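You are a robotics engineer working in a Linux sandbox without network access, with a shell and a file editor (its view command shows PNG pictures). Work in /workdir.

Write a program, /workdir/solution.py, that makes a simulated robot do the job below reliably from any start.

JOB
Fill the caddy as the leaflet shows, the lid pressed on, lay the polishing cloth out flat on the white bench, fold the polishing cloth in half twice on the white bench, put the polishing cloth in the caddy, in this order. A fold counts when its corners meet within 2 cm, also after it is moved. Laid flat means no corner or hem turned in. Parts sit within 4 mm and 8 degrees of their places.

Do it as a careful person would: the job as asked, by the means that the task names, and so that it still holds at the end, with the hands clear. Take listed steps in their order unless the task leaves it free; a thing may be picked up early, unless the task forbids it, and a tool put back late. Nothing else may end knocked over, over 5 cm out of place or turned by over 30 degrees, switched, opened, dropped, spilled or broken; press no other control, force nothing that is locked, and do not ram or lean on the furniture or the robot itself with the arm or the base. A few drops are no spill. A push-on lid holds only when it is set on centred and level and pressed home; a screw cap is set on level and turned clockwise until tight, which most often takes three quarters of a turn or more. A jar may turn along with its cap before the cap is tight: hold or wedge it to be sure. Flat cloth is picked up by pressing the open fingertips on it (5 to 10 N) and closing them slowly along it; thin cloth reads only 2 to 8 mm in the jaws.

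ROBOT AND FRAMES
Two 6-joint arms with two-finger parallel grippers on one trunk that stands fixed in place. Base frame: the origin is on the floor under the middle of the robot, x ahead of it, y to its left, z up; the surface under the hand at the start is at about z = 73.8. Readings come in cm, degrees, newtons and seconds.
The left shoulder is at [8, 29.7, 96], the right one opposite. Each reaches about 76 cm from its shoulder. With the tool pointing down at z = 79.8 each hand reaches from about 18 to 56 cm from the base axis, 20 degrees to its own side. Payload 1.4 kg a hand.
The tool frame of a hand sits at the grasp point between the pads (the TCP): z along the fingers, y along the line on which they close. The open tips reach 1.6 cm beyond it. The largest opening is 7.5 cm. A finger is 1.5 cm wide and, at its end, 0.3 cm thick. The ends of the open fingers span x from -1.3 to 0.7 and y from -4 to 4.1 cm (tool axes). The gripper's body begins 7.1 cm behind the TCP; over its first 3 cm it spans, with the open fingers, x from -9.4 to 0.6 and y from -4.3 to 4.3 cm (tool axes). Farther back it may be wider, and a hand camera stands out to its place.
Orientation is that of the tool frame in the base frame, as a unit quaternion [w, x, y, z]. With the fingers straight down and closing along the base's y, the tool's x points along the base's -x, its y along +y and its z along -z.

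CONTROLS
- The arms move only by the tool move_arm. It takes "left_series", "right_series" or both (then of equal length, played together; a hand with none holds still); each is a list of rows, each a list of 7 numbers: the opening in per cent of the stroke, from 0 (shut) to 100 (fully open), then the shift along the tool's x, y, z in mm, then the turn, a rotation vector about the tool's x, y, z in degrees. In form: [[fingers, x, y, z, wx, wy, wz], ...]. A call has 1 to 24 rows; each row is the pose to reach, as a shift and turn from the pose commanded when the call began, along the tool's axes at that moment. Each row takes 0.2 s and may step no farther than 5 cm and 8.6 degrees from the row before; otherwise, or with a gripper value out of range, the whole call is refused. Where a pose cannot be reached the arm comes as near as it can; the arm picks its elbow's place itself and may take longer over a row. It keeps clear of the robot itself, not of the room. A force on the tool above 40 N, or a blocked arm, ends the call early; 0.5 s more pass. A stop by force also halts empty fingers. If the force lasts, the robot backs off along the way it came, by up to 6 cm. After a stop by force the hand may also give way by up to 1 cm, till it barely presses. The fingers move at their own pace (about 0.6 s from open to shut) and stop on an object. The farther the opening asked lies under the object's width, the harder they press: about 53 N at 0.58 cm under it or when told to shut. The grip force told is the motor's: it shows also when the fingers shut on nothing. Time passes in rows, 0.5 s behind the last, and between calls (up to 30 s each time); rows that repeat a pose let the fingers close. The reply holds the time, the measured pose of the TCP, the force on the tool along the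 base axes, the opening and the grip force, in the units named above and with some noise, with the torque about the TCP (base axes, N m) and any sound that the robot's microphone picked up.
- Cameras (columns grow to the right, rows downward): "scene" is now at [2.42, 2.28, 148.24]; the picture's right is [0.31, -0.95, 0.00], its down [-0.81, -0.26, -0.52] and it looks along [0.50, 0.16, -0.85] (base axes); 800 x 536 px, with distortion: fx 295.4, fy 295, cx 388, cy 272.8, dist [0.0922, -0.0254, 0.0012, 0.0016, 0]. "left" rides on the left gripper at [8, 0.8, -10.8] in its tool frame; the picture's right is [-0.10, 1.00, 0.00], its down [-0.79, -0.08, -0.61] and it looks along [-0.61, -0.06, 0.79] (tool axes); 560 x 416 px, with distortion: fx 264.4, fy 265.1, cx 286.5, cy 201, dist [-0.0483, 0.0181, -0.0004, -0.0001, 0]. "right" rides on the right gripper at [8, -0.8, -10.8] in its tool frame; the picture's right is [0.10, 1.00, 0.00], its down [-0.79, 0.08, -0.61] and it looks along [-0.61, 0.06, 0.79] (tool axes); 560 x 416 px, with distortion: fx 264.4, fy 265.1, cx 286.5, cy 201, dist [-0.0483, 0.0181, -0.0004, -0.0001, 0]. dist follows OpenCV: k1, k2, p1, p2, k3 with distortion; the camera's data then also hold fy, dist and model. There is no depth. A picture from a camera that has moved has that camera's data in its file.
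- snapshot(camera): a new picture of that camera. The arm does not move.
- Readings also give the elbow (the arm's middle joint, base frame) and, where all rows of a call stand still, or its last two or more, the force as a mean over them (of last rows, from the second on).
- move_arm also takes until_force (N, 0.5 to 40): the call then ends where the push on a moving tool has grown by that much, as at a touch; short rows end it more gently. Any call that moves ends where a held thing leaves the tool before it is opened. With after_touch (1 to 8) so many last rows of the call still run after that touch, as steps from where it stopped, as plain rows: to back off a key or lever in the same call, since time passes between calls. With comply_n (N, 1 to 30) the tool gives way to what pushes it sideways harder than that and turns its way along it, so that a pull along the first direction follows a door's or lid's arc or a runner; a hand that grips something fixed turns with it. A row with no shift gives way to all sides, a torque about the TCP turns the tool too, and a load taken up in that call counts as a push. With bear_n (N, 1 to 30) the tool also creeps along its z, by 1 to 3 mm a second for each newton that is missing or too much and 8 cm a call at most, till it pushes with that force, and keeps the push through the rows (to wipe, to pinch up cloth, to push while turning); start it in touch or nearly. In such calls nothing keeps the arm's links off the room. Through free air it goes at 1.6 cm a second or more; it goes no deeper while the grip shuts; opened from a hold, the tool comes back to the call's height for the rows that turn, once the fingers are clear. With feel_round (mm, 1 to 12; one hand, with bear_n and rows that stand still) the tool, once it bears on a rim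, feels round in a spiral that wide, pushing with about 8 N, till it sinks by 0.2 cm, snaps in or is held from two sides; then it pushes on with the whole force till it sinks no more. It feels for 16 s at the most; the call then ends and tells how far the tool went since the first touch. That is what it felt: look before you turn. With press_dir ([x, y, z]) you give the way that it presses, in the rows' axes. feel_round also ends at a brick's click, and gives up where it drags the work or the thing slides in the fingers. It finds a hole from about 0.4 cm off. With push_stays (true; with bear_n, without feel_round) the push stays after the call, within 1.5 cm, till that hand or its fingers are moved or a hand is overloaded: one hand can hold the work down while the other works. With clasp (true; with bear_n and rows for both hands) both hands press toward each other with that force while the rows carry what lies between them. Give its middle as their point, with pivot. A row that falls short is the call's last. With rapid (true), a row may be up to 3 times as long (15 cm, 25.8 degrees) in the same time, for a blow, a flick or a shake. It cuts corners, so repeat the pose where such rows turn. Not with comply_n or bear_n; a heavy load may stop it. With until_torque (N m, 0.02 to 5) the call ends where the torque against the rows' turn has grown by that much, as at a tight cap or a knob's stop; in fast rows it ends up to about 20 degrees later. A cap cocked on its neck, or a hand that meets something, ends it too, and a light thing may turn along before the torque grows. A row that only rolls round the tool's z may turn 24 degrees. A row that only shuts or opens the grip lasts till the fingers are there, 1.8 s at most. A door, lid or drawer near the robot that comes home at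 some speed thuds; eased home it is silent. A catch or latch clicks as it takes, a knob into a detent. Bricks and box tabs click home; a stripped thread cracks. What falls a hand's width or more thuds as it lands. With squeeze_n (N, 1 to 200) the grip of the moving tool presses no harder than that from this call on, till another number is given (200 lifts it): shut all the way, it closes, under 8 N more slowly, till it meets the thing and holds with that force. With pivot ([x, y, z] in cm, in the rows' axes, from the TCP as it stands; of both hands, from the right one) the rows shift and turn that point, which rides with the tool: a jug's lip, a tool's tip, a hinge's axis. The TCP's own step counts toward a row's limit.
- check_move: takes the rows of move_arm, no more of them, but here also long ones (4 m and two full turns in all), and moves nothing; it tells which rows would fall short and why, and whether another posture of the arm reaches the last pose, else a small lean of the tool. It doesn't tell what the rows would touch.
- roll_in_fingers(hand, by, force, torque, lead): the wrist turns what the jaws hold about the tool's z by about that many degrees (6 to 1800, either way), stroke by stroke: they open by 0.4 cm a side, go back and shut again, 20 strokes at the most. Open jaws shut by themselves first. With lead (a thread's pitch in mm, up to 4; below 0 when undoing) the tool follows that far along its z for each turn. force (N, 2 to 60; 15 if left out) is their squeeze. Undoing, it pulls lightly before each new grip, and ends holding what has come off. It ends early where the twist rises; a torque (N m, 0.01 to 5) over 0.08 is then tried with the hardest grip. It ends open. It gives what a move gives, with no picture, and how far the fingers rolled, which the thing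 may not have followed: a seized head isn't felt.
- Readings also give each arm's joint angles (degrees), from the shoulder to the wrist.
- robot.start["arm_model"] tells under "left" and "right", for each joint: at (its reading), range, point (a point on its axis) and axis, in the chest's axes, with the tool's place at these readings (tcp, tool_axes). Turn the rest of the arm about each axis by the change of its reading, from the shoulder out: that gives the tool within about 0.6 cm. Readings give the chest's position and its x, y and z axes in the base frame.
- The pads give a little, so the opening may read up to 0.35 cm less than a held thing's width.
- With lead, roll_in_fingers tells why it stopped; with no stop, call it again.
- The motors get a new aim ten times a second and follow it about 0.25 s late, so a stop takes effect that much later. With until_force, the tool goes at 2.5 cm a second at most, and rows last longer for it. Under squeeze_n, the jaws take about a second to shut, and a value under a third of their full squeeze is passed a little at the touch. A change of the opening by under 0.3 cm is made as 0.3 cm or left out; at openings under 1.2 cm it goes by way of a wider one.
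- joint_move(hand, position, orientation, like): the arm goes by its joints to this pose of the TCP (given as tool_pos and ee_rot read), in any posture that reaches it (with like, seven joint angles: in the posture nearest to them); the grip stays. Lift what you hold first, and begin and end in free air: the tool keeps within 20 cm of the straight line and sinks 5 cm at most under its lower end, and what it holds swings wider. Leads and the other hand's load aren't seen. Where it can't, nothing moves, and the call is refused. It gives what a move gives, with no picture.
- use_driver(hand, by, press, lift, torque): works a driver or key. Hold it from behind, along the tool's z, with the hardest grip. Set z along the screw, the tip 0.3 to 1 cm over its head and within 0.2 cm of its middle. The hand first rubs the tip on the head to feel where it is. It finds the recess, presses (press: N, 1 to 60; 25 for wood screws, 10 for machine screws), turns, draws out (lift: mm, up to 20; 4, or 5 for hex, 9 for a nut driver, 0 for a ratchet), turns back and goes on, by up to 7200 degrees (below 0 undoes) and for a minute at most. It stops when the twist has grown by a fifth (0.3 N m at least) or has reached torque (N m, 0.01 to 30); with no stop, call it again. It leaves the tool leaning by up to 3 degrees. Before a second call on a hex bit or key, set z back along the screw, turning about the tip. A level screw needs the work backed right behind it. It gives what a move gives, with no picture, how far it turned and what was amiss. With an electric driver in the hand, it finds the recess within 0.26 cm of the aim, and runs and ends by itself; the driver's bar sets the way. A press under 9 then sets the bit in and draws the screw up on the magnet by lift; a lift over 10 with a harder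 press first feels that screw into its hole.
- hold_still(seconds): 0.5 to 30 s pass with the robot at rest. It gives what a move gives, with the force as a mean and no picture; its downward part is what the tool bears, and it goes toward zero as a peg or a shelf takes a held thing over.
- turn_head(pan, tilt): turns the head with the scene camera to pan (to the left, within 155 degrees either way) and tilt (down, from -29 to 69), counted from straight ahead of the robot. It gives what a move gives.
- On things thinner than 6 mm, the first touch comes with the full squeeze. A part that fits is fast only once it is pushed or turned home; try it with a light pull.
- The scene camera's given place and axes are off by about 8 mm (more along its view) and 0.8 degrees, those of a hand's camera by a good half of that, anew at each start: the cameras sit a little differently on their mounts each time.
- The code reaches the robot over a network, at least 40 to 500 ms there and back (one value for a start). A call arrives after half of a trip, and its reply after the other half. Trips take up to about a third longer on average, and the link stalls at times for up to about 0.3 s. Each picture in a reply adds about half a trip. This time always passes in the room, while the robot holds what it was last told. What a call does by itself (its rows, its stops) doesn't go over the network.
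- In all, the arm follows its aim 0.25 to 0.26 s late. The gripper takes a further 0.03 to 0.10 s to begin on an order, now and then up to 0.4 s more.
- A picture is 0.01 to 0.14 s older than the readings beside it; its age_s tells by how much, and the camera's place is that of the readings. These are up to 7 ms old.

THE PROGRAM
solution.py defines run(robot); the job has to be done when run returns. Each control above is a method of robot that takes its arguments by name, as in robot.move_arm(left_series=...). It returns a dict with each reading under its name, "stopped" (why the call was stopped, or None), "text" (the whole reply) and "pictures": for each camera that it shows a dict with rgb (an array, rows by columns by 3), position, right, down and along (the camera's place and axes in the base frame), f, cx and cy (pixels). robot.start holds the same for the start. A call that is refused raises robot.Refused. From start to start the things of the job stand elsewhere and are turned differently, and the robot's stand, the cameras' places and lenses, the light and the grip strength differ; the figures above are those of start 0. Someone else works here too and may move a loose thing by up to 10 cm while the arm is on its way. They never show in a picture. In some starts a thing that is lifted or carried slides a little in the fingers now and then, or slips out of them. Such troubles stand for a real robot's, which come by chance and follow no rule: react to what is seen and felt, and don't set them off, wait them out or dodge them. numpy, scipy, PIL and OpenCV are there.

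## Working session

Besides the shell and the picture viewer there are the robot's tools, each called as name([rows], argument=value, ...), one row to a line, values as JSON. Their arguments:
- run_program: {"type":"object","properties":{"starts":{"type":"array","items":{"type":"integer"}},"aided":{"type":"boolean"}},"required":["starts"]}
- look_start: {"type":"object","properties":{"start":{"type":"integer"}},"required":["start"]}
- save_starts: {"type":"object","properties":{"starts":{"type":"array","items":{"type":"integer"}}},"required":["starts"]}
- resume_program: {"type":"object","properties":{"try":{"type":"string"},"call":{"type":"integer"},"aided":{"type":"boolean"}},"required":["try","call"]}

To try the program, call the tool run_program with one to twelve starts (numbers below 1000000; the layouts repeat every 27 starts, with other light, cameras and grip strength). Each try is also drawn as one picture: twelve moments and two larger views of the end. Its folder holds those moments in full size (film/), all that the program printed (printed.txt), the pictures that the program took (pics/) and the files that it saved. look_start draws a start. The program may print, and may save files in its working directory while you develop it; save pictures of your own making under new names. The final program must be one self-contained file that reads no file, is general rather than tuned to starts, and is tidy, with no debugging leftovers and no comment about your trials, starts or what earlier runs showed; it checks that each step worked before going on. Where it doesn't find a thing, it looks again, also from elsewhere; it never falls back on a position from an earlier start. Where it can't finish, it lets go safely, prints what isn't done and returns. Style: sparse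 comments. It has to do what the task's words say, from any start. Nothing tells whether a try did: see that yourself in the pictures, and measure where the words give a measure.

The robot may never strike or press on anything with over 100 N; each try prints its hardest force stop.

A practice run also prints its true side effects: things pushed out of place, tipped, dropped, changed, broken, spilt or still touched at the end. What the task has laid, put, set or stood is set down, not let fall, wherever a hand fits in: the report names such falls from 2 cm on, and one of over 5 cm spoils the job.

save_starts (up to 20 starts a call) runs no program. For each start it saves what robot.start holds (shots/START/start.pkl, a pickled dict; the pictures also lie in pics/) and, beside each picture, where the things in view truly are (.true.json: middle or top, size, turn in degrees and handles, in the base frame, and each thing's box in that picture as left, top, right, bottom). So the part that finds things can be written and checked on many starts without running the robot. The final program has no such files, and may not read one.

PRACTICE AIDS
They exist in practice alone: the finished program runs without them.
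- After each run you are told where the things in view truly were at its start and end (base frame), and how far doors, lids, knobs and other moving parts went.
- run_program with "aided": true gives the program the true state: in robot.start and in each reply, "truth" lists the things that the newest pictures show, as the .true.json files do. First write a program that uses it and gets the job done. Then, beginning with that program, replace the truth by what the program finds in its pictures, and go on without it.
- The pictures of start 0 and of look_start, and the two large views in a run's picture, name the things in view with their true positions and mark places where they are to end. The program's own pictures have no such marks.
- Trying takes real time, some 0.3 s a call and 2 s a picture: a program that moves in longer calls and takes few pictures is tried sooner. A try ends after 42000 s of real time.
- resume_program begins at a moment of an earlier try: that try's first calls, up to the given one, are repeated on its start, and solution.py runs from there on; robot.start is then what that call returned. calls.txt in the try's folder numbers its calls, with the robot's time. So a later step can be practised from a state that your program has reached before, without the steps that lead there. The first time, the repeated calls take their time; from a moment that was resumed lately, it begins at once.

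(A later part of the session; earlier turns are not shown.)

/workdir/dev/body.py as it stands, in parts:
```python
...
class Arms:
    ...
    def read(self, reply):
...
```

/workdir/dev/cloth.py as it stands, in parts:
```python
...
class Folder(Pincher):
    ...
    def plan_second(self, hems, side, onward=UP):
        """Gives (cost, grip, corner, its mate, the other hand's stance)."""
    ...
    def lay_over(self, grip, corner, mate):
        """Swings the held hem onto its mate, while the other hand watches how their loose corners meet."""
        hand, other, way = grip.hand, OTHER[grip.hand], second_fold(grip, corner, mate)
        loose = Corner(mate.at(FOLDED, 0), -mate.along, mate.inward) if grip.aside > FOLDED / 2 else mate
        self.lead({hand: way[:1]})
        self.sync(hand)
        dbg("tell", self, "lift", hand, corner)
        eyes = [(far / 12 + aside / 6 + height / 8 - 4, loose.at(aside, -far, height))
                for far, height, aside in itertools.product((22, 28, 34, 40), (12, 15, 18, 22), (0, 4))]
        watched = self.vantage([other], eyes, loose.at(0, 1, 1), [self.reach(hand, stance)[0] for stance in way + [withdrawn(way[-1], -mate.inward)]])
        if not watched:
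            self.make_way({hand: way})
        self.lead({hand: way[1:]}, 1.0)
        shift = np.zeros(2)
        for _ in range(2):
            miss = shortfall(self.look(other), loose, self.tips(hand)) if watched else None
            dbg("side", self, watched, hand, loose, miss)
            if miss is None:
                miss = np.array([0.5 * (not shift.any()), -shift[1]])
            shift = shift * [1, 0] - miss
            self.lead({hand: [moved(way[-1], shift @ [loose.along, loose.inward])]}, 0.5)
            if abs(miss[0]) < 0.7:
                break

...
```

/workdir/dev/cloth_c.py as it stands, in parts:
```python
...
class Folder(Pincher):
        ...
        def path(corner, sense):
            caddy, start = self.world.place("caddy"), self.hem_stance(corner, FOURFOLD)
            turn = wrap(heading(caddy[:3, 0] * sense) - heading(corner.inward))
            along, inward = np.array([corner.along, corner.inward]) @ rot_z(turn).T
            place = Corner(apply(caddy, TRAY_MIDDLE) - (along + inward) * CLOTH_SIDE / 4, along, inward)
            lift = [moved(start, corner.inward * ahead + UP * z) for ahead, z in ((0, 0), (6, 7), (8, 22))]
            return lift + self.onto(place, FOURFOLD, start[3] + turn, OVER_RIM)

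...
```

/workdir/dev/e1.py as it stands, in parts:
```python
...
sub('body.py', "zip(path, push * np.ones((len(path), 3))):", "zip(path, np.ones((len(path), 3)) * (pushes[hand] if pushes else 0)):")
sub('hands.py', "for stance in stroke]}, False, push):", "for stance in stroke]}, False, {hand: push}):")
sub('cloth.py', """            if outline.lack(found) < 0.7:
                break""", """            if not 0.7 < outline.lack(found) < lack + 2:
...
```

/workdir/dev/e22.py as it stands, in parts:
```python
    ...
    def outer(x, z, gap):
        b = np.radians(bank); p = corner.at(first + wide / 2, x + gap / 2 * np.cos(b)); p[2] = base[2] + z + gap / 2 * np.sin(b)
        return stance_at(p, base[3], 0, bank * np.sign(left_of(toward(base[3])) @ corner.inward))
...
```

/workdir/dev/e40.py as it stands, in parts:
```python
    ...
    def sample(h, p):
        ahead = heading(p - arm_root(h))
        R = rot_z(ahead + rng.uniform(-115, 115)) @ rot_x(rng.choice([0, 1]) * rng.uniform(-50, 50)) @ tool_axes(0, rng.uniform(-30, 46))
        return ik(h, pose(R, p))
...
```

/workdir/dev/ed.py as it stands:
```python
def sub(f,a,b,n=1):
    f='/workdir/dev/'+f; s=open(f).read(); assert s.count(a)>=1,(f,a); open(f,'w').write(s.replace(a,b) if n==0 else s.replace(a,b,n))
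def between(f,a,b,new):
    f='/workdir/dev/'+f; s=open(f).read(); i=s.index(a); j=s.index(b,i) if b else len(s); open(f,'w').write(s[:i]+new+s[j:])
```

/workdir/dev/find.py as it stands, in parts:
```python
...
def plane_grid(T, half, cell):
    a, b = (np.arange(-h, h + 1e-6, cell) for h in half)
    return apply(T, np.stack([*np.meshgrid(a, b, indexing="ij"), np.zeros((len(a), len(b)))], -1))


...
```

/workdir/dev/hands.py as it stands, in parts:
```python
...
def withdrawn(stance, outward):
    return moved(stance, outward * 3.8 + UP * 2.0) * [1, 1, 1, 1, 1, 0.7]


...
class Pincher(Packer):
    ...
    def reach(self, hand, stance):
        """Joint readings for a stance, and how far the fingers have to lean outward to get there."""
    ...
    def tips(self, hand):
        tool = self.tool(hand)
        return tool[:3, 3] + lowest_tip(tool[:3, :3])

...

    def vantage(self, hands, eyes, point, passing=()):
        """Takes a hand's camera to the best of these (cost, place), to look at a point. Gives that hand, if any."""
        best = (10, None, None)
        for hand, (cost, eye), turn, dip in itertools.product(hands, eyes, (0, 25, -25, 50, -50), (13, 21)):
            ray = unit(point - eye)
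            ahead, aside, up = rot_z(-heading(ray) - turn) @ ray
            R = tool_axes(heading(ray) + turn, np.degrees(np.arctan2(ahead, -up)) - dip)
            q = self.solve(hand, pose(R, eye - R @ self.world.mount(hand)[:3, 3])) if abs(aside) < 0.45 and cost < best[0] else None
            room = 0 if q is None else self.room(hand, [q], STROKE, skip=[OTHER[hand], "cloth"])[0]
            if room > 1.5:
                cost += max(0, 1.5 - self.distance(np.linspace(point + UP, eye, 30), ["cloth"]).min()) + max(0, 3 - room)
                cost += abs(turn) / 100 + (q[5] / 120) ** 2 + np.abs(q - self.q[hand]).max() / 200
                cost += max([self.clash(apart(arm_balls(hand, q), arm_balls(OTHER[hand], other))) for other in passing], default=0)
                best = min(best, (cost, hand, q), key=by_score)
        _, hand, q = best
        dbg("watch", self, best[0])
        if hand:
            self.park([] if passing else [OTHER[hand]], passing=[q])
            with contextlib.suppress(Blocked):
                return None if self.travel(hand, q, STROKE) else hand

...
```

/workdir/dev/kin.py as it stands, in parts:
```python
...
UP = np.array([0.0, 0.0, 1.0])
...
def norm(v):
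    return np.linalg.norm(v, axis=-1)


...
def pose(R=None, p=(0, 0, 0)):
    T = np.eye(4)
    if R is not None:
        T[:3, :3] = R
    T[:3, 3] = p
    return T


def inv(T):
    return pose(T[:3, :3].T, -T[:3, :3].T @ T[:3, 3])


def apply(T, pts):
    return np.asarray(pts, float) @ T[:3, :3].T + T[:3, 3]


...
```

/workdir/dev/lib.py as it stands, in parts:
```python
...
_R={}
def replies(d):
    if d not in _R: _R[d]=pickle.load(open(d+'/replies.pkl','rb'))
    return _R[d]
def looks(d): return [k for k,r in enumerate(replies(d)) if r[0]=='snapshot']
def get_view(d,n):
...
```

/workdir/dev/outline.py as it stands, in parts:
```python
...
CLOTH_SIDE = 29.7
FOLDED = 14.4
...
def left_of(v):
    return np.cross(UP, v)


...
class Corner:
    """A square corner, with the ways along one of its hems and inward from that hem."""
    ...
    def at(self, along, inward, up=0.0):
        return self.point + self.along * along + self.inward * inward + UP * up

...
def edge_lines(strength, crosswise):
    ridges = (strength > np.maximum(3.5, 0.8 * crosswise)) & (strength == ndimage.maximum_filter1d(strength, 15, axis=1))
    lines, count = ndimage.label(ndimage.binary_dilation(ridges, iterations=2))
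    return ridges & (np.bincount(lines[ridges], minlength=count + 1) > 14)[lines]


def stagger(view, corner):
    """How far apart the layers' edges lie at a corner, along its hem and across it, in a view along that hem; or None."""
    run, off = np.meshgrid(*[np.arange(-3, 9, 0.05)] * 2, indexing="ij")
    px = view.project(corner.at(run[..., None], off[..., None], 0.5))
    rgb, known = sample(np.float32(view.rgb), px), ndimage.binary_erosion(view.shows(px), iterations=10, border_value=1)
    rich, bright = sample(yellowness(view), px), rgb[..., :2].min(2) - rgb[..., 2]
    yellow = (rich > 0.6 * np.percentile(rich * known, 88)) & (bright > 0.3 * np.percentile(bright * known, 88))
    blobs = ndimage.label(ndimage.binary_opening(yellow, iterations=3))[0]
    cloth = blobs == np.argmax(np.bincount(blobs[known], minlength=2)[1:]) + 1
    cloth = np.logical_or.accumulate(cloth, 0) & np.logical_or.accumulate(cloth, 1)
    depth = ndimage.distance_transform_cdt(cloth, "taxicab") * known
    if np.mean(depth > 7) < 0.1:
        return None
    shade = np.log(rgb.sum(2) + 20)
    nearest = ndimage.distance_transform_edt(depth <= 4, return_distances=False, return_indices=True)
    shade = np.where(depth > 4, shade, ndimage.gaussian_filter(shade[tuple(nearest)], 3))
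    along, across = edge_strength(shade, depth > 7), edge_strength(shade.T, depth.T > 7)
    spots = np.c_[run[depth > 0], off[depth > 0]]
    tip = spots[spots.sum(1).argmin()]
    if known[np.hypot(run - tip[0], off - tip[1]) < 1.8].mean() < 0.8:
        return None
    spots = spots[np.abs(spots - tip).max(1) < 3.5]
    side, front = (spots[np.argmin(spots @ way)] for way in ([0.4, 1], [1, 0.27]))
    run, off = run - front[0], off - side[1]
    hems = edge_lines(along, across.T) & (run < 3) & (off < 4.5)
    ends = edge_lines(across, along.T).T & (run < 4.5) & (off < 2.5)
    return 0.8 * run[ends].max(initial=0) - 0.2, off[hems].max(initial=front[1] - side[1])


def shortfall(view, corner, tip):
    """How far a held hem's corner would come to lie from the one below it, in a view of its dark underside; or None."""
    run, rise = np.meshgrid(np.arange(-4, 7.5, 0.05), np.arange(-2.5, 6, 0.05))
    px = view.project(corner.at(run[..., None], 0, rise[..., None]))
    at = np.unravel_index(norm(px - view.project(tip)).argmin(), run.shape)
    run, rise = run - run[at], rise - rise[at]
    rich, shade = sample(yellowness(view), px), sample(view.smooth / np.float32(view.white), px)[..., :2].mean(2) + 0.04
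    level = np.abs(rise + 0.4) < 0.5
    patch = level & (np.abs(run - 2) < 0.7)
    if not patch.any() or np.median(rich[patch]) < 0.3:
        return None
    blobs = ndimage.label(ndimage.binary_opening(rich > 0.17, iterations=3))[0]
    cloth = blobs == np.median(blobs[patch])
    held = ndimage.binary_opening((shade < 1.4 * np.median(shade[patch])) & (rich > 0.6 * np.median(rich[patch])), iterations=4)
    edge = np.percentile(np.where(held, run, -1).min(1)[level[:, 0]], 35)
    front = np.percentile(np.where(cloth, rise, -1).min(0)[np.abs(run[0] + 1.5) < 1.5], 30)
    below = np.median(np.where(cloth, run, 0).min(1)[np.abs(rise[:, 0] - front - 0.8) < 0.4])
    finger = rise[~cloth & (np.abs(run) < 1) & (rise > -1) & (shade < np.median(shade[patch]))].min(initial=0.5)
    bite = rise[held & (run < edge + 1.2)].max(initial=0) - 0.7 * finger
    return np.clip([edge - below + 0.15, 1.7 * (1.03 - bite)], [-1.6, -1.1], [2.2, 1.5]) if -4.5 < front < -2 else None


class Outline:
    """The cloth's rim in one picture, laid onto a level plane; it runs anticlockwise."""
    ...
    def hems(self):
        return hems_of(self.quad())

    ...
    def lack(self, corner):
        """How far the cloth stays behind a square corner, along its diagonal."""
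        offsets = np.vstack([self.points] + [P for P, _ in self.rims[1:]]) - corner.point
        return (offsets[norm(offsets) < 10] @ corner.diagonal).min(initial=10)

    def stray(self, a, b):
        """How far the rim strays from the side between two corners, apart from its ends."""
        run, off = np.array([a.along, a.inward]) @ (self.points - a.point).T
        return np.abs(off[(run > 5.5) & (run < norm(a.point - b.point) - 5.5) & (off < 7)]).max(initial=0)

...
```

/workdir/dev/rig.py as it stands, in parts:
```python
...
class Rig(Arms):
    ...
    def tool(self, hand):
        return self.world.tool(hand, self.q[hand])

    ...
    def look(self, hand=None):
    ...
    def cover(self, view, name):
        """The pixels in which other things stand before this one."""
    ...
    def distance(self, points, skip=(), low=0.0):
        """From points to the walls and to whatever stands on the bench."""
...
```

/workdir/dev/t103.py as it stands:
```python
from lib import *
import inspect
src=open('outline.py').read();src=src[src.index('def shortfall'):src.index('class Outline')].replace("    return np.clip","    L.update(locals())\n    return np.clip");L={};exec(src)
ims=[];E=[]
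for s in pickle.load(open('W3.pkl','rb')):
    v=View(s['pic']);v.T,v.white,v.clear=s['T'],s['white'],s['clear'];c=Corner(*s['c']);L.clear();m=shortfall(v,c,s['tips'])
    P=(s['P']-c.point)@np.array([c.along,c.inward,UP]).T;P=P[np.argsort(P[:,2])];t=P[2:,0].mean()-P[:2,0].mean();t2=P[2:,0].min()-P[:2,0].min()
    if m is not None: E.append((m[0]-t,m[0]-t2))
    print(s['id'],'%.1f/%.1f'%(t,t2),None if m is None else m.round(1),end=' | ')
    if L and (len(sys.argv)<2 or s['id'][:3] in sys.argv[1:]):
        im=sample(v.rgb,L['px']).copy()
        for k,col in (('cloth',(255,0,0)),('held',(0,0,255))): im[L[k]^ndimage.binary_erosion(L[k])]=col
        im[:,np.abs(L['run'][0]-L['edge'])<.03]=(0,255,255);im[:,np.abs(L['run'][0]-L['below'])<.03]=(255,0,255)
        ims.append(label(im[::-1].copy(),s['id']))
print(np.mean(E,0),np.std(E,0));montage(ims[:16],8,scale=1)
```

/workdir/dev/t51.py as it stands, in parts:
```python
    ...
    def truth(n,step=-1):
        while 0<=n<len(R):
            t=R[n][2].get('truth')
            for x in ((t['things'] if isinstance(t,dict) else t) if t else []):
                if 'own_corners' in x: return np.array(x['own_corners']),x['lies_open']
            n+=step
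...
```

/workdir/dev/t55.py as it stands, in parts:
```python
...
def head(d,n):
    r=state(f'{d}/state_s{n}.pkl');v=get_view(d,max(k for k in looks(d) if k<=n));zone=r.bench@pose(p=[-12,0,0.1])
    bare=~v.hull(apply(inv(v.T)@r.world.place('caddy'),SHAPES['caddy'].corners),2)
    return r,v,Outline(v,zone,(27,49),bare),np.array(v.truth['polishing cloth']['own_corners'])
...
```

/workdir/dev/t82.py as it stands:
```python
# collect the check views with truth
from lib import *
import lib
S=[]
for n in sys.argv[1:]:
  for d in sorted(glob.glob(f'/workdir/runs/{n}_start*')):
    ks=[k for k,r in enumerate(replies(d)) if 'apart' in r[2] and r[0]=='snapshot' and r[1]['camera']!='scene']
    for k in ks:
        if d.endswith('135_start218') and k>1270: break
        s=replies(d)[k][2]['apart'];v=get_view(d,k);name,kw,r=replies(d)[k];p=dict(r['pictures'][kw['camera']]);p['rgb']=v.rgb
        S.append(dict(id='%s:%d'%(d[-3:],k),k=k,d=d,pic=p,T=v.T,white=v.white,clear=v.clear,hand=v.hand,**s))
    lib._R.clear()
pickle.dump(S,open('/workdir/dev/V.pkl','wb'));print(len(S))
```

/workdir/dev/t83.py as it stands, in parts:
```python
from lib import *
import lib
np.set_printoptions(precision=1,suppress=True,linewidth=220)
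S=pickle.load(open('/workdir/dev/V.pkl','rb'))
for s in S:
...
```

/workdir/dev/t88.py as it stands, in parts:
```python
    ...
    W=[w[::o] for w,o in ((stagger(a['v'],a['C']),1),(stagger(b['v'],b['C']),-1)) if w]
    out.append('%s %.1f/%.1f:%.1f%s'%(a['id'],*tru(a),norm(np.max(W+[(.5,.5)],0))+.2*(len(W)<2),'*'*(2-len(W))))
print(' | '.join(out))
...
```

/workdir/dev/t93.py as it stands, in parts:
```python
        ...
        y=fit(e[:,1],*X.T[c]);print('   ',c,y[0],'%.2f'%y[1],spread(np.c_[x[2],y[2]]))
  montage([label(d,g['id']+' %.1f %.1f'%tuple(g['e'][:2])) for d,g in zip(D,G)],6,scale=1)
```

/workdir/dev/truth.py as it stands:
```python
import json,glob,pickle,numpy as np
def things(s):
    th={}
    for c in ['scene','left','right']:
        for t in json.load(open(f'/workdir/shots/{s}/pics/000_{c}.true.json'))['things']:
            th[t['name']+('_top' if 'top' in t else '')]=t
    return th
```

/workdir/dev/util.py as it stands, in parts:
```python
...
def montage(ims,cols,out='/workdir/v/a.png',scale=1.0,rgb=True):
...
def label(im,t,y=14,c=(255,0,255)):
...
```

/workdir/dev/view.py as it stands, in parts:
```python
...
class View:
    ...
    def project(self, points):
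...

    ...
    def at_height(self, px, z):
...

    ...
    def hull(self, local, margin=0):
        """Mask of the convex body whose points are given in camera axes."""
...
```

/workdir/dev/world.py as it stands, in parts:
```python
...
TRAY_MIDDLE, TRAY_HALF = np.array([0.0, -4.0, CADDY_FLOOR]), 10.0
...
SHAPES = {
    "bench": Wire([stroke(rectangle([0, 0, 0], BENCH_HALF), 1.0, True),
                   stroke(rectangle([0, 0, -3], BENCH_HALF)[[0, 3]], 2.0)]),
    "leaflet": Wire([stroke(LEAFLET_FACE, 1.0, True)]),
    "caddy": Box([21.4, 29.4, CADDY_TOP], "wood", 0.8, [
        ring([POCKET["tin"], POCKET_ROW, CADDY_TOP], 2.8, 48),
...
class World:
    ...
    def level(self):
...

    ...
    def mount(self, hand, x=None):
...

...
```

View /workdir/v/a.png

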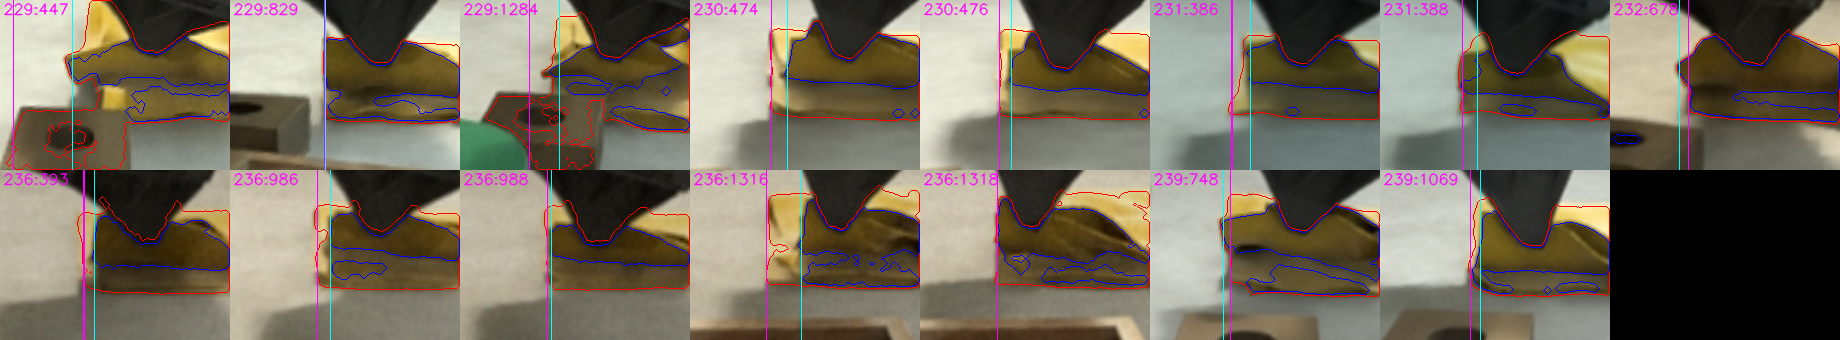

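```bash
cd /workdir/dev; for m in cloth outline hands parts rig job; do cp $m.py bak/${m}_136.py; done
python - <<'E'
from ed import *
sub('outline.py','''    held = ndimage.binary_opening((shade < 1.4 * np.median(shade[patch])) & (rich > 0.6 * np.median(rich[patch])), iterations=4)
    edge = np.percentile(np.where(held, run, -1).min(1)[level[:, 0]], 35)
''','''    held, dim = (ndimage.binary_opening((shade < most * np.median(shade[patch])) & (rich > 0.6 * np.median(rich[patch])), iterations=4)
                 for most in (1.4, 1.8))
    edge = np.percentile(np.where(dim, run, -1).min(1)[level[:, 0]], 35)
''')
sub('outline.py','ndimage.binary_opening(rich > 0.17, iterations=3)','ndimage.binary_opening((rich > 0.17) & bare, iterations=3)')
sub('outline.py','def shortfall(view, corner, tip):','def shortfall(view, corner, tip, bare):')
sub('outline.py','''    level = np.abs(rise + 0.4) < 0.5
''','''    level, bare = np.abs(rise + 0.4) < 0.5, sample(np.float32(bare), px) > 0.5
''')
sub('outline.py','''    if not patch.any() or np.median(rich[patch]) < 0.3:
        return None
''','''    if not patch.any() or np.median(rich[patch]) < 0.3 or bare[(np.abs(run + 3) < 2) & (np.abs(rise + 1.2) < 1.5)].mean() < 0.95:
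        return None
''')
sub('t103.py',"m=shortfall(v,c,s['tips'])","m=shortfall(v,c,s['tips'],~np.any([v.hull(apply(inv(v.T)@T,SHAPES[n].corners),2) for n,T in s['things'].items() if n!='leaflet'],0))")
E
python t103.py 229 230 231 232 236 239; grep -h " W 3" ../runs/136_*/log.txt ../runs/135_*/log.txt | cut -d' ' -f1,6-8 | tr '\n' ' '
```

```text
216:464 -0.3/-0.4 [0.5 1.4] | 216:893 -1.2/-1.0 [-0.8  0. ] | 217:438 0.8/0.9 [0.8 0.4] | 217:816 0.0/-0.1 [0.3 0.1] | 217:1113 0.8/1.2 None | 219:761 0.3/-0.1 [0.1 0.9] | 221:439 1.1/1.1 [ 0.8 -0.7] | 221:761 2.2/1.9 [ 1.2 -0.6] | 222:417 -0.9/-0.2 [0.  0.2] | 222:1042 1.9/1.8 [ 1.5 -0.3] | 223:534 1.4/1.1 [ 0.7 -0.4] | 223:1073 1.5/0.2 [0.4 0.4] | 224:553 0.8/1.1 [0.7 0.6] | 224:918 1.6/1.2 [ 1.1 -1.1] | 225:514 1.8/1.0 [ 0.5 -0.4] | 225:889 -0.9/-1.8 [-0.8  0.2] | 227:642 0.1/0.4 [0.2 0.2] | 229:447 -0.9/-1.9 [-1.3  1.5] | 229:829 0.0/0.1 None | 229:1284 0.3/-0.3 None | 230:474 1.7/1.2 [ 0.9 -0.8] | 230:476 1.1/0.6 [ 0.6 -1.1] | 231:386 1.1/1.2 [0.9 0.2] | 231:388 0.2/0.2 [0.1 0.3] | 232:678 0.4/0.6 [-0.3 -0.1] | 232:1009 0.0/0.1 None | 232:1302 1.0/1.1 None | 233:414 0.7/0.5 [ 0.6 -0. ] | 235:903 0.3/0.3 [0.4 0.7] | 236:393 0.8/0.9 [ 0.7 -0.1] | 236:986 0.7/0.5 [0.8 0.2] | 236:988 0.1/-0.1 [0.3 0.4] | 236:1316 1.1/1.8 [ 1.8 -0.7] | 236:1318 -0.8/-0.0 [ 0.2 -0.5] | 237:433 0.5/0.3 None | 238:618 1.5/1.5 [1.4 0.2] | 238:620 0.0/-0.0 [0.2 0.1] | 239:748 0.1/-0.6 [-0.2  0.8] | 239:1069 0.5/0.5 [ 0.5 -0.9] | [-0.12  0.02] [0.52 0.4 ]
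447 [0.2 -33.9 17.5] 829 [0.1 -40.1 11.6] 1284 [-0.2 -34.0 14.5] 474 [-0.1 -34.0 12.0] 476 [-0.1 -34.0 12.0] 386 [0.1 -40.1 11.8] 388 [0.1 -40.1 11.8] 678 [0.2 -40.2 11.6] 1009 [0.1 -40.3 14.9] 1302 [0.3 -39.9 11.7] 414 [-0.1 -34.2 12.1] 903 [-0.2 -33.9 12.0] 393 [-0.2 -40.0 12.6] 986 [-0.1 -39.8 11.9] 988 [-0.1 -39.8 11.9] 1316 [0.1 -34.1 11.9] 1318 [0.1 -34.1 11.9] 433 [-0.1 -39.9 12.0] 618 [-0.1 -33.9 12.1] 620 [-0.1 -33.9 12.1] 748 [-0.2 -34.3 12.5] 1069 [4.0 -33.9 11.9] 464 [-0.3 -34.0 12.5] 893 [0.3 -34.0 11.7] 438 [0.1 -34.0 12.0] 816 [-0.3 -33.9 17.9] 1113 [-0.1 -40.0 14.8] 761 [0.1 -34.0 12.2] 439 [0.2 -39.8 11.7] 761 [-0.0 -40.0 11.9] 417 [0.1 -34.1 12.0] 1042 [0.1 -34.0 11.9] 534 [-0.0 -40.1 12.2] 1073 [0.4 -40.2 11.8] 553 [-0.1 -40.2 15.1] 918 [0.1 -33.9 11.9] 514 [0.0 -28.0 11.7] 889 [0.1 -34.1 11.9] 642 [0.1 -34.1 12.1] 
```

```bash
cd /workdir/dev; python - <<'E'
from ed import *
sub('hands.py','''                cost += max(0, 1.5 - self.distance(np.linspace(point + UP, eye, 30), ["cloth"]).min()) + max(0, 3 - room)
''','''                rays = np.linspace(point + np.outer([-1, 0, 1], half * left_of(ray)), eye, 30)
                cost += (1 + half / 2) * max(0, 1.5 - self.distance(rays + UP * (not half), ["cloth"]).min()) + max(0, 3 - room)
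''')
sub('hands.py','def vantage(self, hands, eyes, point, passing=()):','def vantage(self, hands, eyes, point, half=0.0, passing=()):')
sub('hands.py','to look at a point. Gives that hand, if any.','to see a point and so far to its sides. Gives that hand, if any.')
sub('cloth.py','''        eyes = [(far / 12 + aside / 6 + height / 8 - 4, loose.at(aside, -far, height))
                for far, height, aside in itertools.product((22, 28, 34, 40), (12, 15, 18, 22), (0, 4))]
        watched = self.vantage([other], eyes, loose.at(0, 1, 1), [self.reach(hand, stance)[0] for stance in way + [withdrawn(way[-1], -mate.inward)]])
''','''        eyes = [(far / 12 + abs(aside) / 5 + height / 8 - 4, loose.at(aside, -far, height))
                for far, height, aside in itertools.product((28, 34, 40), (12, 15, 18, 21), (0, 3, -3, 6, -6))]
        passing = [self.reach(hand, stance)[0] for stance in way + [withdrawn(way[-1], -mate.inward)]]
        watched = self.vantage([other], eyes, loose.at(2, 1, 1), 3.5, passing)
''')
sub('cloth.py','''            miss = shortfall(self.look(other), loose, self.tips(hand)) if watched else None
''','''            view = watched and self.look(other)
            miss = view and shortfall(view, loose, self.tips(hand), ~self.cover(view, "bench"))
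''')
E
cat > t104.py <<'E'
from lib import *
import lib
from t55 import head
np.set_printoptions(precision=1,suppress=True,linewidth=220)
class Stop(Exception): pass
for d in sorted(glob.glob('/workdir/runs/136_*')):
    L=[l.split() for l in open(d+'/log.txt') if len(l.split())>3];last=None;ns=[]
    for w in L:
        if w[2]=='CLOTH': last=int(w[0])
        if w[2]=='W' and last not in ns: ns.append(last)
    for n in ns:
        r,v,o,P=head(d,n);r.state=replies(d)[max(k for k in range(n) if 'left_finger_gap' in replies(d)[k][2])][2]
        cost,grip,corner,mate,pin=r.plan_second(o.hems(),r.sides[0],r.onward)
        loose=Corner(mate.at(FOLDED,0),-mate.along,mate.inward);r.lead=lambda *a:0;r.sync=lambda *a:0;C=[]
        lib.dbg=lambda k,*a:C.append(a[1]) if k=='watch' else 0
        def travel(hand,q,g):
            eye=(r.world.tool(hand,q)@r.world.mount(hand))[:3,3]
            print(d[-3:],n,'%.1f'%C[0],np.array([loose.along,loose.inward,UP])@(eye-loose.point),np.array([r.distance(np.linspace(loose.at(a,0,0.3),eye,80),['cloth']).min() for a in (-1.5,1,3.5,6)]),'%.1fs'%(time.time()-t));raise Stop
        def mw(*a): print(d[-3:],n,'none');raise Stop
        r.travel=travel;r.make_way=mw;t=time.time()
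        try: r.lay_over(grip,corner,mate)
        except Stop: pass
    lib._R.clear()
E
python t104.py
```

```text
229 420 4.8 [  0. -34.  21.] [0.1 0.1 1.5 3.7] 0.9s
229 801 5.2 [ -0. -40.  21.] [-0.2  1.3  3.6  4.5] 1.6s
229 1257 5.5 [ -3. -34.  21.] [-0.4 -0.4  0.7  2.9] 1.1s
230 446 1.7 [  0. -34.  12.] [1.9 3.2 4.6 5.5] 0.8s
231 360 2.2 [  0. -40.  12.] [2.6 2.7 2.7 2.8] 1.1s
232 635 2.4 [  0. -40.  15.] [0.7 1.2 3.1 2.5] 1.3s
232 982 2.8 [ -0. -40.  18.] [1.5 1.3 1.2 1.3] 1.5s
232 1273 4.4 [  0. -40.  21.] [0.6 1.  1.  1.3] 1.5s
233 387 1.6 [  0. -34.  12.] [1.6 2.  3.4 4.2] 0.8s
235 874 2.2 [ -0. -40.  12.] [2.3 3.5 3.6 3.8] 1.1s
236 366 2.1 [  0. -40.  12.] [1.8 2.8 4.1 5.6] 1.4s
236 959 2.1 [  0. -40.  12.] [1.8 1.9 1.9 2.4] 1.1s
236 1289 1.6 [ -0. -34.  12.] [1.1 1.1 1.1 1.1] 0.8s
237 406 2.8 [ -0. -40.  18.] [2.8 2.3 2.  1.8] 1.4s
238 591 1.6 [  0. -34.  12.] [2.7 4.  4.  4.1] 0.7s
239 722 2.9 [  0. -34.  12.] [0.8 0.8 0.9 2.1] 1.1s
239 1041 2.4 [  3. -34.  12.] [0.8 0.8 0.9 2.2] 0.9s
```

```bash
cd /workdir/dev; python t82.py 135 136; cat > t105.py <<'E'
from t83 import *
src=open('outline.py').read();src=src[src.index('def stagger'):src.index('def shortfall')].replace("    return 0.8","    L.update(locals())\n    return 0.8");L={};exec(src)
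def tru(s): P=s['P'];return max(norm((p-q)[:2]) for p in P for q in P),max(norm(p-q) for p in P for q in P)
ims=[]
for a,b in pairs:
    if not any(a['id'].startswith(x) for x in sys.argv[1:]): continue
    for s in (a,b):
        L.clear();m=stagger(s['v'],s['C'])
        if not L: continue
        v,c=s['v'],s['C'];im=np.uint8(np.clip(L['rgb']*(225/np.percentile(L['rgb'][...,0],85)),0,255));raw=im.copy()
        im[edge_lines(L['along'],L['across'].T)]=(255,0,0);im[edge_lines(L['across'],L['along'].T).T]=(0,160,0)
        for p in s['P']:
            q=v.at_height(v.project(p),c.point[2]+.5)-c.point;cv2.circle(im,(int((q@c.inward+3)*20),int((q@c.along+3)*20)),3,(0,0,255),-1)
        ims.append(np.vstack([label(raw[20:200][::-1].copy(),'%s %.1f/%.1f'%(s['id'],*tru(s))),label(im[20:200][::-1].copy(),'%.1f %.1f'%m)]))
montage(ims,8,scale=1)
E
python t105.py 229 232 239 231:410
```

```text
120
```

View /workdir/v/a.png

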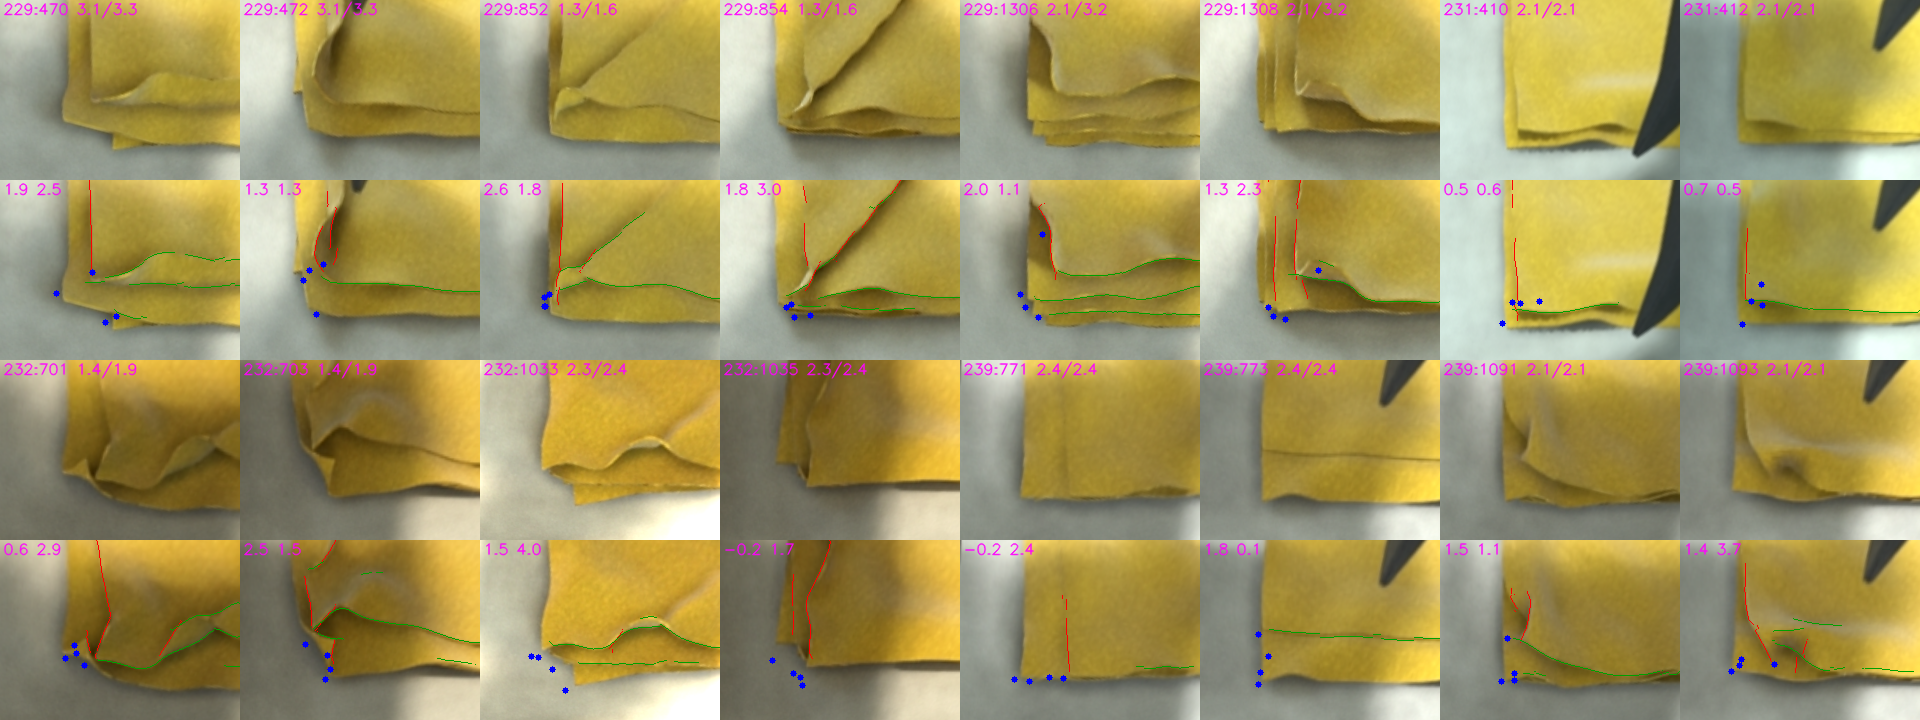

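```bash
cd /workdir/dev; cat > t106.py <<'E'
import sys,glob,re
for d in sorted(glob.glob(f'/workdir/runs/{sys.argv[1]}_*')):
    out='';lags=[]
    for l in open(d+'/log.txt'):
        w=l.split()
        if len(w)<4: continue
        if w[2]=='CLOTH':
            if w[3]=='0': flat='a%s z%s'%(w[5][1:],max(map(float,re.findall(r'\[([^]]*)\]',l)[-1].split())) if '[' in l else '')
            elif out and not out.endswith('}'): m=re.search(r'MEET \[([^]]*)\] all \S+ xy (\S+)',l);out+=' {%s}'%(m and (' '.join(m[1].split()) if w[3]=='1' else m[2]))
        if w[2]=='FOLD' and 'tow' in l:
            if out: print(out)
            out=d[-3:]+':'+w[0]+' '+flat
        if w[2]=='lag': lags.append(float(w[3]))
        if w[2]=='sweep': out+=' %s%s:%s/%s/L%.1f'%(w[3][0],w[4],w[5][1:] if float(w[5])<1 else 'x' if float(w[5])>5 else w[5],w[6][:3],max(lags+[0]));lags=[]
    if out: print(out)
E
python t106.py 136
```

```text
229:368 a.99 z1.4 l15:.21/2.1/L0.2 r15:.20/1.5/L0.1 {0.5 2.6} l15:.28/1.2/L0.3 {3.0}
229:750 a.96 z1.2 l15:.19/1.4/L0.8 r15:.20/1.5/L0.4 {1.4 0.7} l15:.34/1.4/L0.7 {1.2}
229:1186 a.93 z0.6 l15:.19/1.3/L0.8 r15:x/0.0/L0.4 r10:x/0.0/L0.6 r22:.21/0.1/L0.6 {1.2 1.4} l15:.28/1.6/L0.2 {2.1}
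230:374 a.01 z2.2 l15:.20/1.1/L0.6 r15:x/0.0/L0.1 r10:x/0.0/L0.2 r22:.22/0.0/L0.3 {1.5 0.8} l15:.29/1.5/L0.4 {1.2} r15:.48/2.3/L0.3 {1.3}
231:311 a.98 z0.8 r15:.20/1.2/L0.4 l15:.20/1.5/L0.5 {1.7 1.3} l15:.29/1.7/L0.3 {2.1} r15:.43/3.1/L0.8 {2.0}
232:545 a.99 z1.6 r15:.20/1.2/L0.5 l15:x/0.0/L0.5 l10:x/0.0/L1.2 l22:.28/0.1/L0.4 {0.7 3.4} l15:1.20/1.1/L0.4 l10:.32/1.7/L0.4 {1.4}
232:928 a.96 z1.7 l15:.20/1.8/L1.7 r15:.20/1.8/L0.9 {1.1 1.3} l15:.32/1.3/L0.3 {2.1}
232:1222 a.95 z0.3 l15:.20/1.4/L0.9 r15:.20/1.8/L0.4 {2.6 1.3} l15:.28/1.2/L0.9 {1.6}
233:304 a.98 z1.0 l15:x/0.0/L0.1 l10:.21/0.6/L0.1 r15:x/0.0/L0.1 r10:x/0.0/L0.0 r22:.29/0.1/L0.0 {1.3 2.4} l15:.29/1.4/L0.4 {1.1} r15:.50/3.2/L0.4 {1.4}
235:440 a.98 z1.4 r15:x/0.0/L0.4 r10:x/0.0/L0.1 r22:.22/0.0/L0.4 l15:x/0.5/L0.2 l10:.00/0.5/L0.3 l22:.00/0.6/L0.3 l18:.00/0.5/L0.1
235:628 a.00 z1.0 r15:.20/1.4/L0.0 l15:x/0.5/L0.1 l10:.00/0.6/L0.1 l22:.00/0.6/L0.0 l18:.00/0.1/L0.0
235:777 a.99 z1.9 r15:.19/1.0/L0.1 l15:x/0.0/L0.4 l10:.00/0.5/L0.2 l22:.19/0.1/L2.1 {0.5 1.8} l15:.29/1.5/L0.4 {0.6} r15:.50/2.8/L0.4 {1.4}
236:277 a.97 z1.1 l15:x/0.0/L5.2 l10:x/0.0/L5.0 l22:.00/0.0/L5.4 l18:.22/1.0/L1.8 r15:.22/1.6/L0.2 {1.3 0.3} l15:.29/1.2/L0.7 {1.1} r15:.46/3.4/L0.3 {1.8}
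236:875 a.97 z1.1 l15:x/0.6/L3.0 l10:x/0.2/L5.3 l18:.20/0.8/L4.5 r15:.20/1.9/L0.3 {0.9 0.6} l15:.31/1.4/L0.7 {1.5} r15:.37/3.4/L0.9 r10:.42/3.5/L1.4 {12.4}
236:1239 a.98 z1.8 r15:.20/1.6/L0.0 l15:.20/1.8/L0.5 {1.9 2.4} l15:.35/0.9/L0.8 {2.3}
237:356 a.98 z1.5 r15:.19/1.1/L0.7 l15:.20/1.6/L0.2 {0.8 0.4} l15:.29/1.7/L0.8 {1.1} r15:.48/2.8/L0.1 {1.4}
238:519 a.98 z1.0 r15:.20/1.2/L0.4 l15:x/0.0/L0.2 l10:x/0.0/L0.4 l22:.20/0.0/L0.3 {1.5 0.8} l15:.28/1.5/L0.3 {1.1} r15:.34/3.1/L1.1 r10:.50/3.5/L1.2 {7.5}
239:368 a.96 z1.8 r15:.19/0.9/L0.5 l15:x/0.6/L0.7 l10:.00/0.8/L0.7 l22:.00/0.6/L2.2 l18:.00/0.6/L0.5
239:458 a.96 z1.7 r15:x/0.1/L0.1 r10:.19/0.8/L0.9 l15:x/0.7/L0.9 l10:.00/0.8/L0.9 l22:.00/0.7/L0.7 l18:.00/0.6/L0.6
239:625 a.99 z1.5 r15:x/0.1/L0.3 r10:x/0.2/L0.6 r22:.26/0.0/L0.6 l15:x/0.2/L0.7 l10:x/0.0/L2.2 l22:.22/0.0/L0.1 {2.7 1.8} l15:.29/1.8/L0.0 {2.4}
239:988 a.97 z1.0 r15:.19/1.2/L0.7 l15:.19/1.5/L0.2 {1.6 0.5} l15:.29/1.1/L0.1 {2.0}
```

```bash
cd /workdir/dev; cat > t107.py <<'E'
# head outlines in the tray
from lib import *
import lib
np.set_printoptions(precision=1,suppress=True,linewidth=220)
ims=[]
for n in sys.argv[1:]:
  for d in sorted(glob.glob(f'/workdir/runs/{n}_start*')):
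    if not os.path.exists(d+'/replies.pkl'): continue
    L=[l.split() for l in open(d+'/log.txt') if len(l.split())>4];ks=[];prev=None
    for w in L:
        if w[2]=='T': prev=(w[4],int(w[0]))
        if w[2]=='FOLD': stow='a0' in w
        if w[2]=='CLOTH' and w[3]=='2' and prev and prev[0]=='off' and stow and int(w[0])-prev[1]<6: ks.append(int(w[0]))
    for k in ks:
        if d.endswith('135_start218') and k>1270: continue
        v=get_view(d,max(x for x in looks(d) if x<=k));i=v.info
        cov=np.any([v.hull(apply(inv(v.T)@T,SHAPES[m].corners),2) for m,T in i['things'].items() if m not in('leaflet','caddy')],0)
        o=Outline(v,i['bench']@pose(p=[-12,0,1.3]),(27,49),v.clear);P=np.array(v.truth['polishing cloth']['own_corners']);H=o.hems()
        past=(np.abs(apply(inv(i['things']['caddy']),o.points)-TRAY_MIDDLE)[:,:2].max(-1)-TRAY_HALF).max()
        sp=spatial.distance.pdist(P[:,:2]).max()
        print(d[-3:],k,'true %.1f'%sp,np.array([norm(a.point-b.point)-FOLDED for a,b in H]),'lack %.1f stray %.1f past %.1f area %.2f'%(max(o.lack(a) for a,_ in H),max(o.stray(a,b) for a,b in H),past,o.area/CLOTH_SIDE**2))
        im=sample(v.rgb,v.project(plane_grid(i['things']['caddy']@pose(p=np.r_[TRAY_MIDDLE[:2],1.3]),(13,13),.15)));ims.append(label(im,'%s %.1f'%(d[-3:],sp)))
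    lib._R.clear()
montage(ims,10,scale=1)
E
python t107.py 133 134 135 136
```

```text
202 89 true 2.1 [1.2 1.5 0.9 1.2] lack 1.1 stray 0.4 past -1.6 area 0.28
202 411 true 2.5 [1.3 1.9 0.8 0.7] lack 1.1 stray 0.6 past -0.9 area 0.27
216 526 true 2.6 [2.  2.  2.2 0.9] lack 0.7 stray 0.5 past -1.1 area 0.30
216 968 true 3.1 [-0.1  2.8  0.8 -2.5] lack 2.6 stray 0.3 past -0.6 area 0.23
217 514 true 1.7 [2.6 0.8 2.1 1.5] lack 0.8 stray 0.3 past 1.1 area 0.30
217 876 true 1.8 [2.2 1.8 1.6 2.3] lack 2.0 stray 0.3 past -0.1 area 0.30
217 1173 true 1.1 [1.1 1.6 1.4 1.5] lack 0.6 stray 0.5 past -0.5 area 0.28
218 558 true 1.2 [-3.   3.6  3.3  0.5] lack 2.5 stray 0.8 past -0.7 area 0.26
218 853 true 1.1 [-5.1  4.9  3.7  1.7] lack 2.7 stray 0.9 past -1.3 area 0.25
219 818 true 2.3 [1.3 1.1 1.5 1.2] lack 0.7 stray 0.5 past -1.4 area 0.28
221 499 true 1.3 [2.4 1.3 1.4 0.9] lack 1.1 stray 0.3 past -0.4 area 0.29
221 819 true 2.7 [0.6 2.4 2.4 0.8] lack 1.3 stray 0.2 past -0.7 area 0.29
222 478 true 1.6 [0.8 1.4 1.2 1.2] lack 1.1 stray 0.3 past -1.3 area 0.28
222 1100 true 1.4 [-0.2  1.1 -0.2 -0.6] lack 1.4 stray 0.5 past 1.3 area 0.24
223 592 true 1.6 [1.2 1.3 2.7 1.8] lack 1.2 stray 0.3 past -0.0 area 0.30
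223 1133 true 4.0 [ 1.3  1.3  0.8 -0.5] lack 1.2 stray 0.6 past -1.6 area 0.26
224 611 true 2.1 [ 2.1  2.2 -0.2  0.3] lack 0.8 stray 0.2 past -0.6 area 0.27
224 974 true 3.1 [0.3 2.8 1.2 2. ] lack 0.8 stray 0.3 past 0.4 area 0.29
225 572 true 4.8 [0.2 1.3 2.1 2.2] lack 1.7 stray 0.4 past -1.3 area 0.28
225 1068 true 3.1 [-0.1  1.7  1.6  3.4] lack 1.5 stray 0.6 past -0.5 area 0.29
227 701 true 1.7 [ 0.2  1.3  2.1 -1.5] lack 1.4 stray 0.7 past -0.7 area 0.24
230 536 true 1.3 [1.2 1.8 1.4 1.1] lack 0.8 stray 0.6 past -0.2 area 0.28
231 447 true 2.0 [ 1.6 -0.5  2.6  1.8] lack 1.5 stray 0.5 past 0.1 area 0.28
233 473 true 1.4 [2.2 1.3 1.3 1.1] lack 3.1 stray 0.3 past -1.5 area 0.27
235 965 true 1.4 [ 1.4  1.8 -0.1  0.1] lack 0.5 stray 0.2 past -1.5 area 0.26
236 452 true 1.8 [2.2 2.  1.5 1.8] lack 1.0 stray 0.3 past -1.1 area 0.30
236 1061 true 12.4 [10.4  0.3  2.8  2. ] lack 1.8 stray 1.3 past 5.3 area 0.36
237 493 true 1.4 [1.5 1.  1.8 1.4] lack 1.1 stray 0.3 past -1.2 area 0.28
238 693 true 7.5 [ 0.8 -2.2  2.1  1.2] lack 1.2 stray 1.8 past -0.6 area 0.25
```

View /workdir/v/a.png

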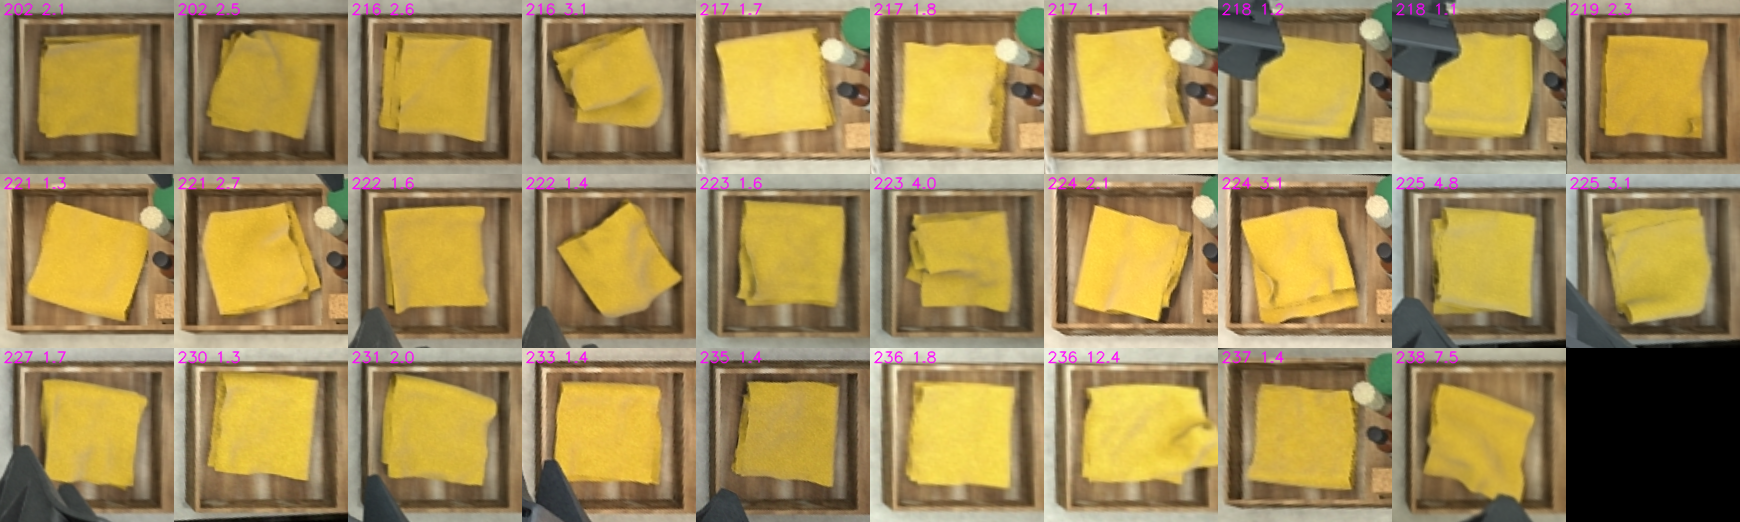

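```bash
cd /workdir/dev; cat > t108.py <<'E'
# stow phases: pictures and gaps
from lib import *
import re
ims=[]
for n in sys.argv[2:]:
  for d in sorted(glob.glob(f'/workdir/runs/{n}_start*')):
    stow=0;row=[]
    for l in open(d+'/log.txt'):
        w=l.split()
        if len(w)<5: continue
        if w[2]=='CLOTH' and w[3]=='2': before=w[-1]
        if w[2]=='FOLD': stow='a0' in w;row=[];tries=0
        if stow and w[2]=='sweep': tries+=1;row=[('s',w[0],w[5],'')]
        if stow and w[2]=='T' and w[4] in('lift','down'):
            P=np.array([list(map(float,x.split())) for x in re.findall(r'\d\[([^]]*)\]',l)]);row.append((w[4],w[0],w[5],'(%.1f)'%spatial.distance.pdist(P).max() if len(P)==4 else '(?)'))
        if stow and w[2]=='T' and w[4]=='off' and len(row)>3:
            print(d[-3:],w[0],'x%d'%tries,before,*[r[2][1:]+r[3] for r in row],'->',w[-1])
            k=row[int(sys.argv[1])];ims.append((float(w[-1]),label(cv2.imread(f'{d}/m{int(k[1]):03d}.jpg')[50:300,65:315,::-1].copy(),'%s %s>%s'%(d[-3:],k[3],w[-1]))))
montage([i for _,i in sorted(ims,key=lambda x:x[0])],7,scale=1)
E
python t108.py 2 135 136
```

```text
216 523 x1 2.7 .47 .47(3.4) .47(3.4) .47(3.5) -> 2.6
216 965 x2 1.5 .47 .43(4.7) .43(5.5) .47(3.7) -> 3.1
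217 512 x2 1.0 .46 .46(2.6) .46(2.6) .46(2.7) -> 1.7
217 874 x1 1.3 .49 .49(2.1) .49(2.1) .46(2.2) -> 1.8
217 1171 x1 1.4 .49 .49(0.9) .49(0.8) .49(0.8) -> 1.1
218 556 x1 1.9 .44 .44(3.0) .44(2.9) .44(2.8) -> 1.2
218 851 x1 2.0 .48 .44(1.8) .48(1.8) .44(1.8) -> 1.1
219 816 x1 2.2 .51 .51(2.1) .51(1.9) .51(2.0) -> 2.3
221 497 x1 1.7 .47 .47(1.3) .47(1.3) .47(1.4) -> 1.3
221 817 x1 3.1 .47 .47(2.7) .47(2.7) .47(2.7) -> 2.7
222 476 x1 1.5 .49 .46(2.2) .46(2.0) .46(2.0) -> 1.6
222 1098 x1 3.3 .46 .46(5.2) .46(3.9) .46(2.5) -> 1.4
223 590 x1 2.2 .46 .46(2.4) .46(2.3) .46(2.3) -> 1.6
223 1131 x1 3.3 .53 .53(3.7) .53(3.6) .49(3.5) -> 4.0
224 609 x1 1.7 .48 .46(3.2) .46(4.2) .46(3.6) -> 2.1
224 972 x1 2.1 .46 .46(3.9) .46(4.0) .46(4.0) -> 3.1
225 570 x1 3.8 .53 .50(2.8) .50(2.8) .50(3.1) -> 4.8
225 1065 x4 2.4 .43 .43(3.0) .43(3.1) .43(3.0) -> 3.1
227 699 x1 1.4 .53 .49(2.3) .53(2.4) .49(2.4) -> 1.7
230 534 x1 1.2 .48 .48(1.9) .48(1.9) .48(2.0) -> 1.3
231 444 x1 2.1 .43 .43(3.6) .43(3.6) .43(3.6) -> 2.0
233 471 x1 1.2 .50 .50(1.1) .50(1.0) .50(1.2) -> 1.4
235 962 x1 0.7 .50 .49(2.4) .49(2.3) .49(2.5) -> 1.4
236 450 x1 1.1 .46 .46(2.2) .46(2.0) .46(2.2) -> 1.8
236 1059 x2 1.6 .42 .40(5.9) .40(27.9) .40(12.4) -> 12.4
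237 491 x1 1.1 .48 .48(1.9) .48(1.8) .48(1.6) -> 1.4
238 690 x2 1.2 .50 .48(5.0) .48(6.9) .45(7.5) -> 7.5
```

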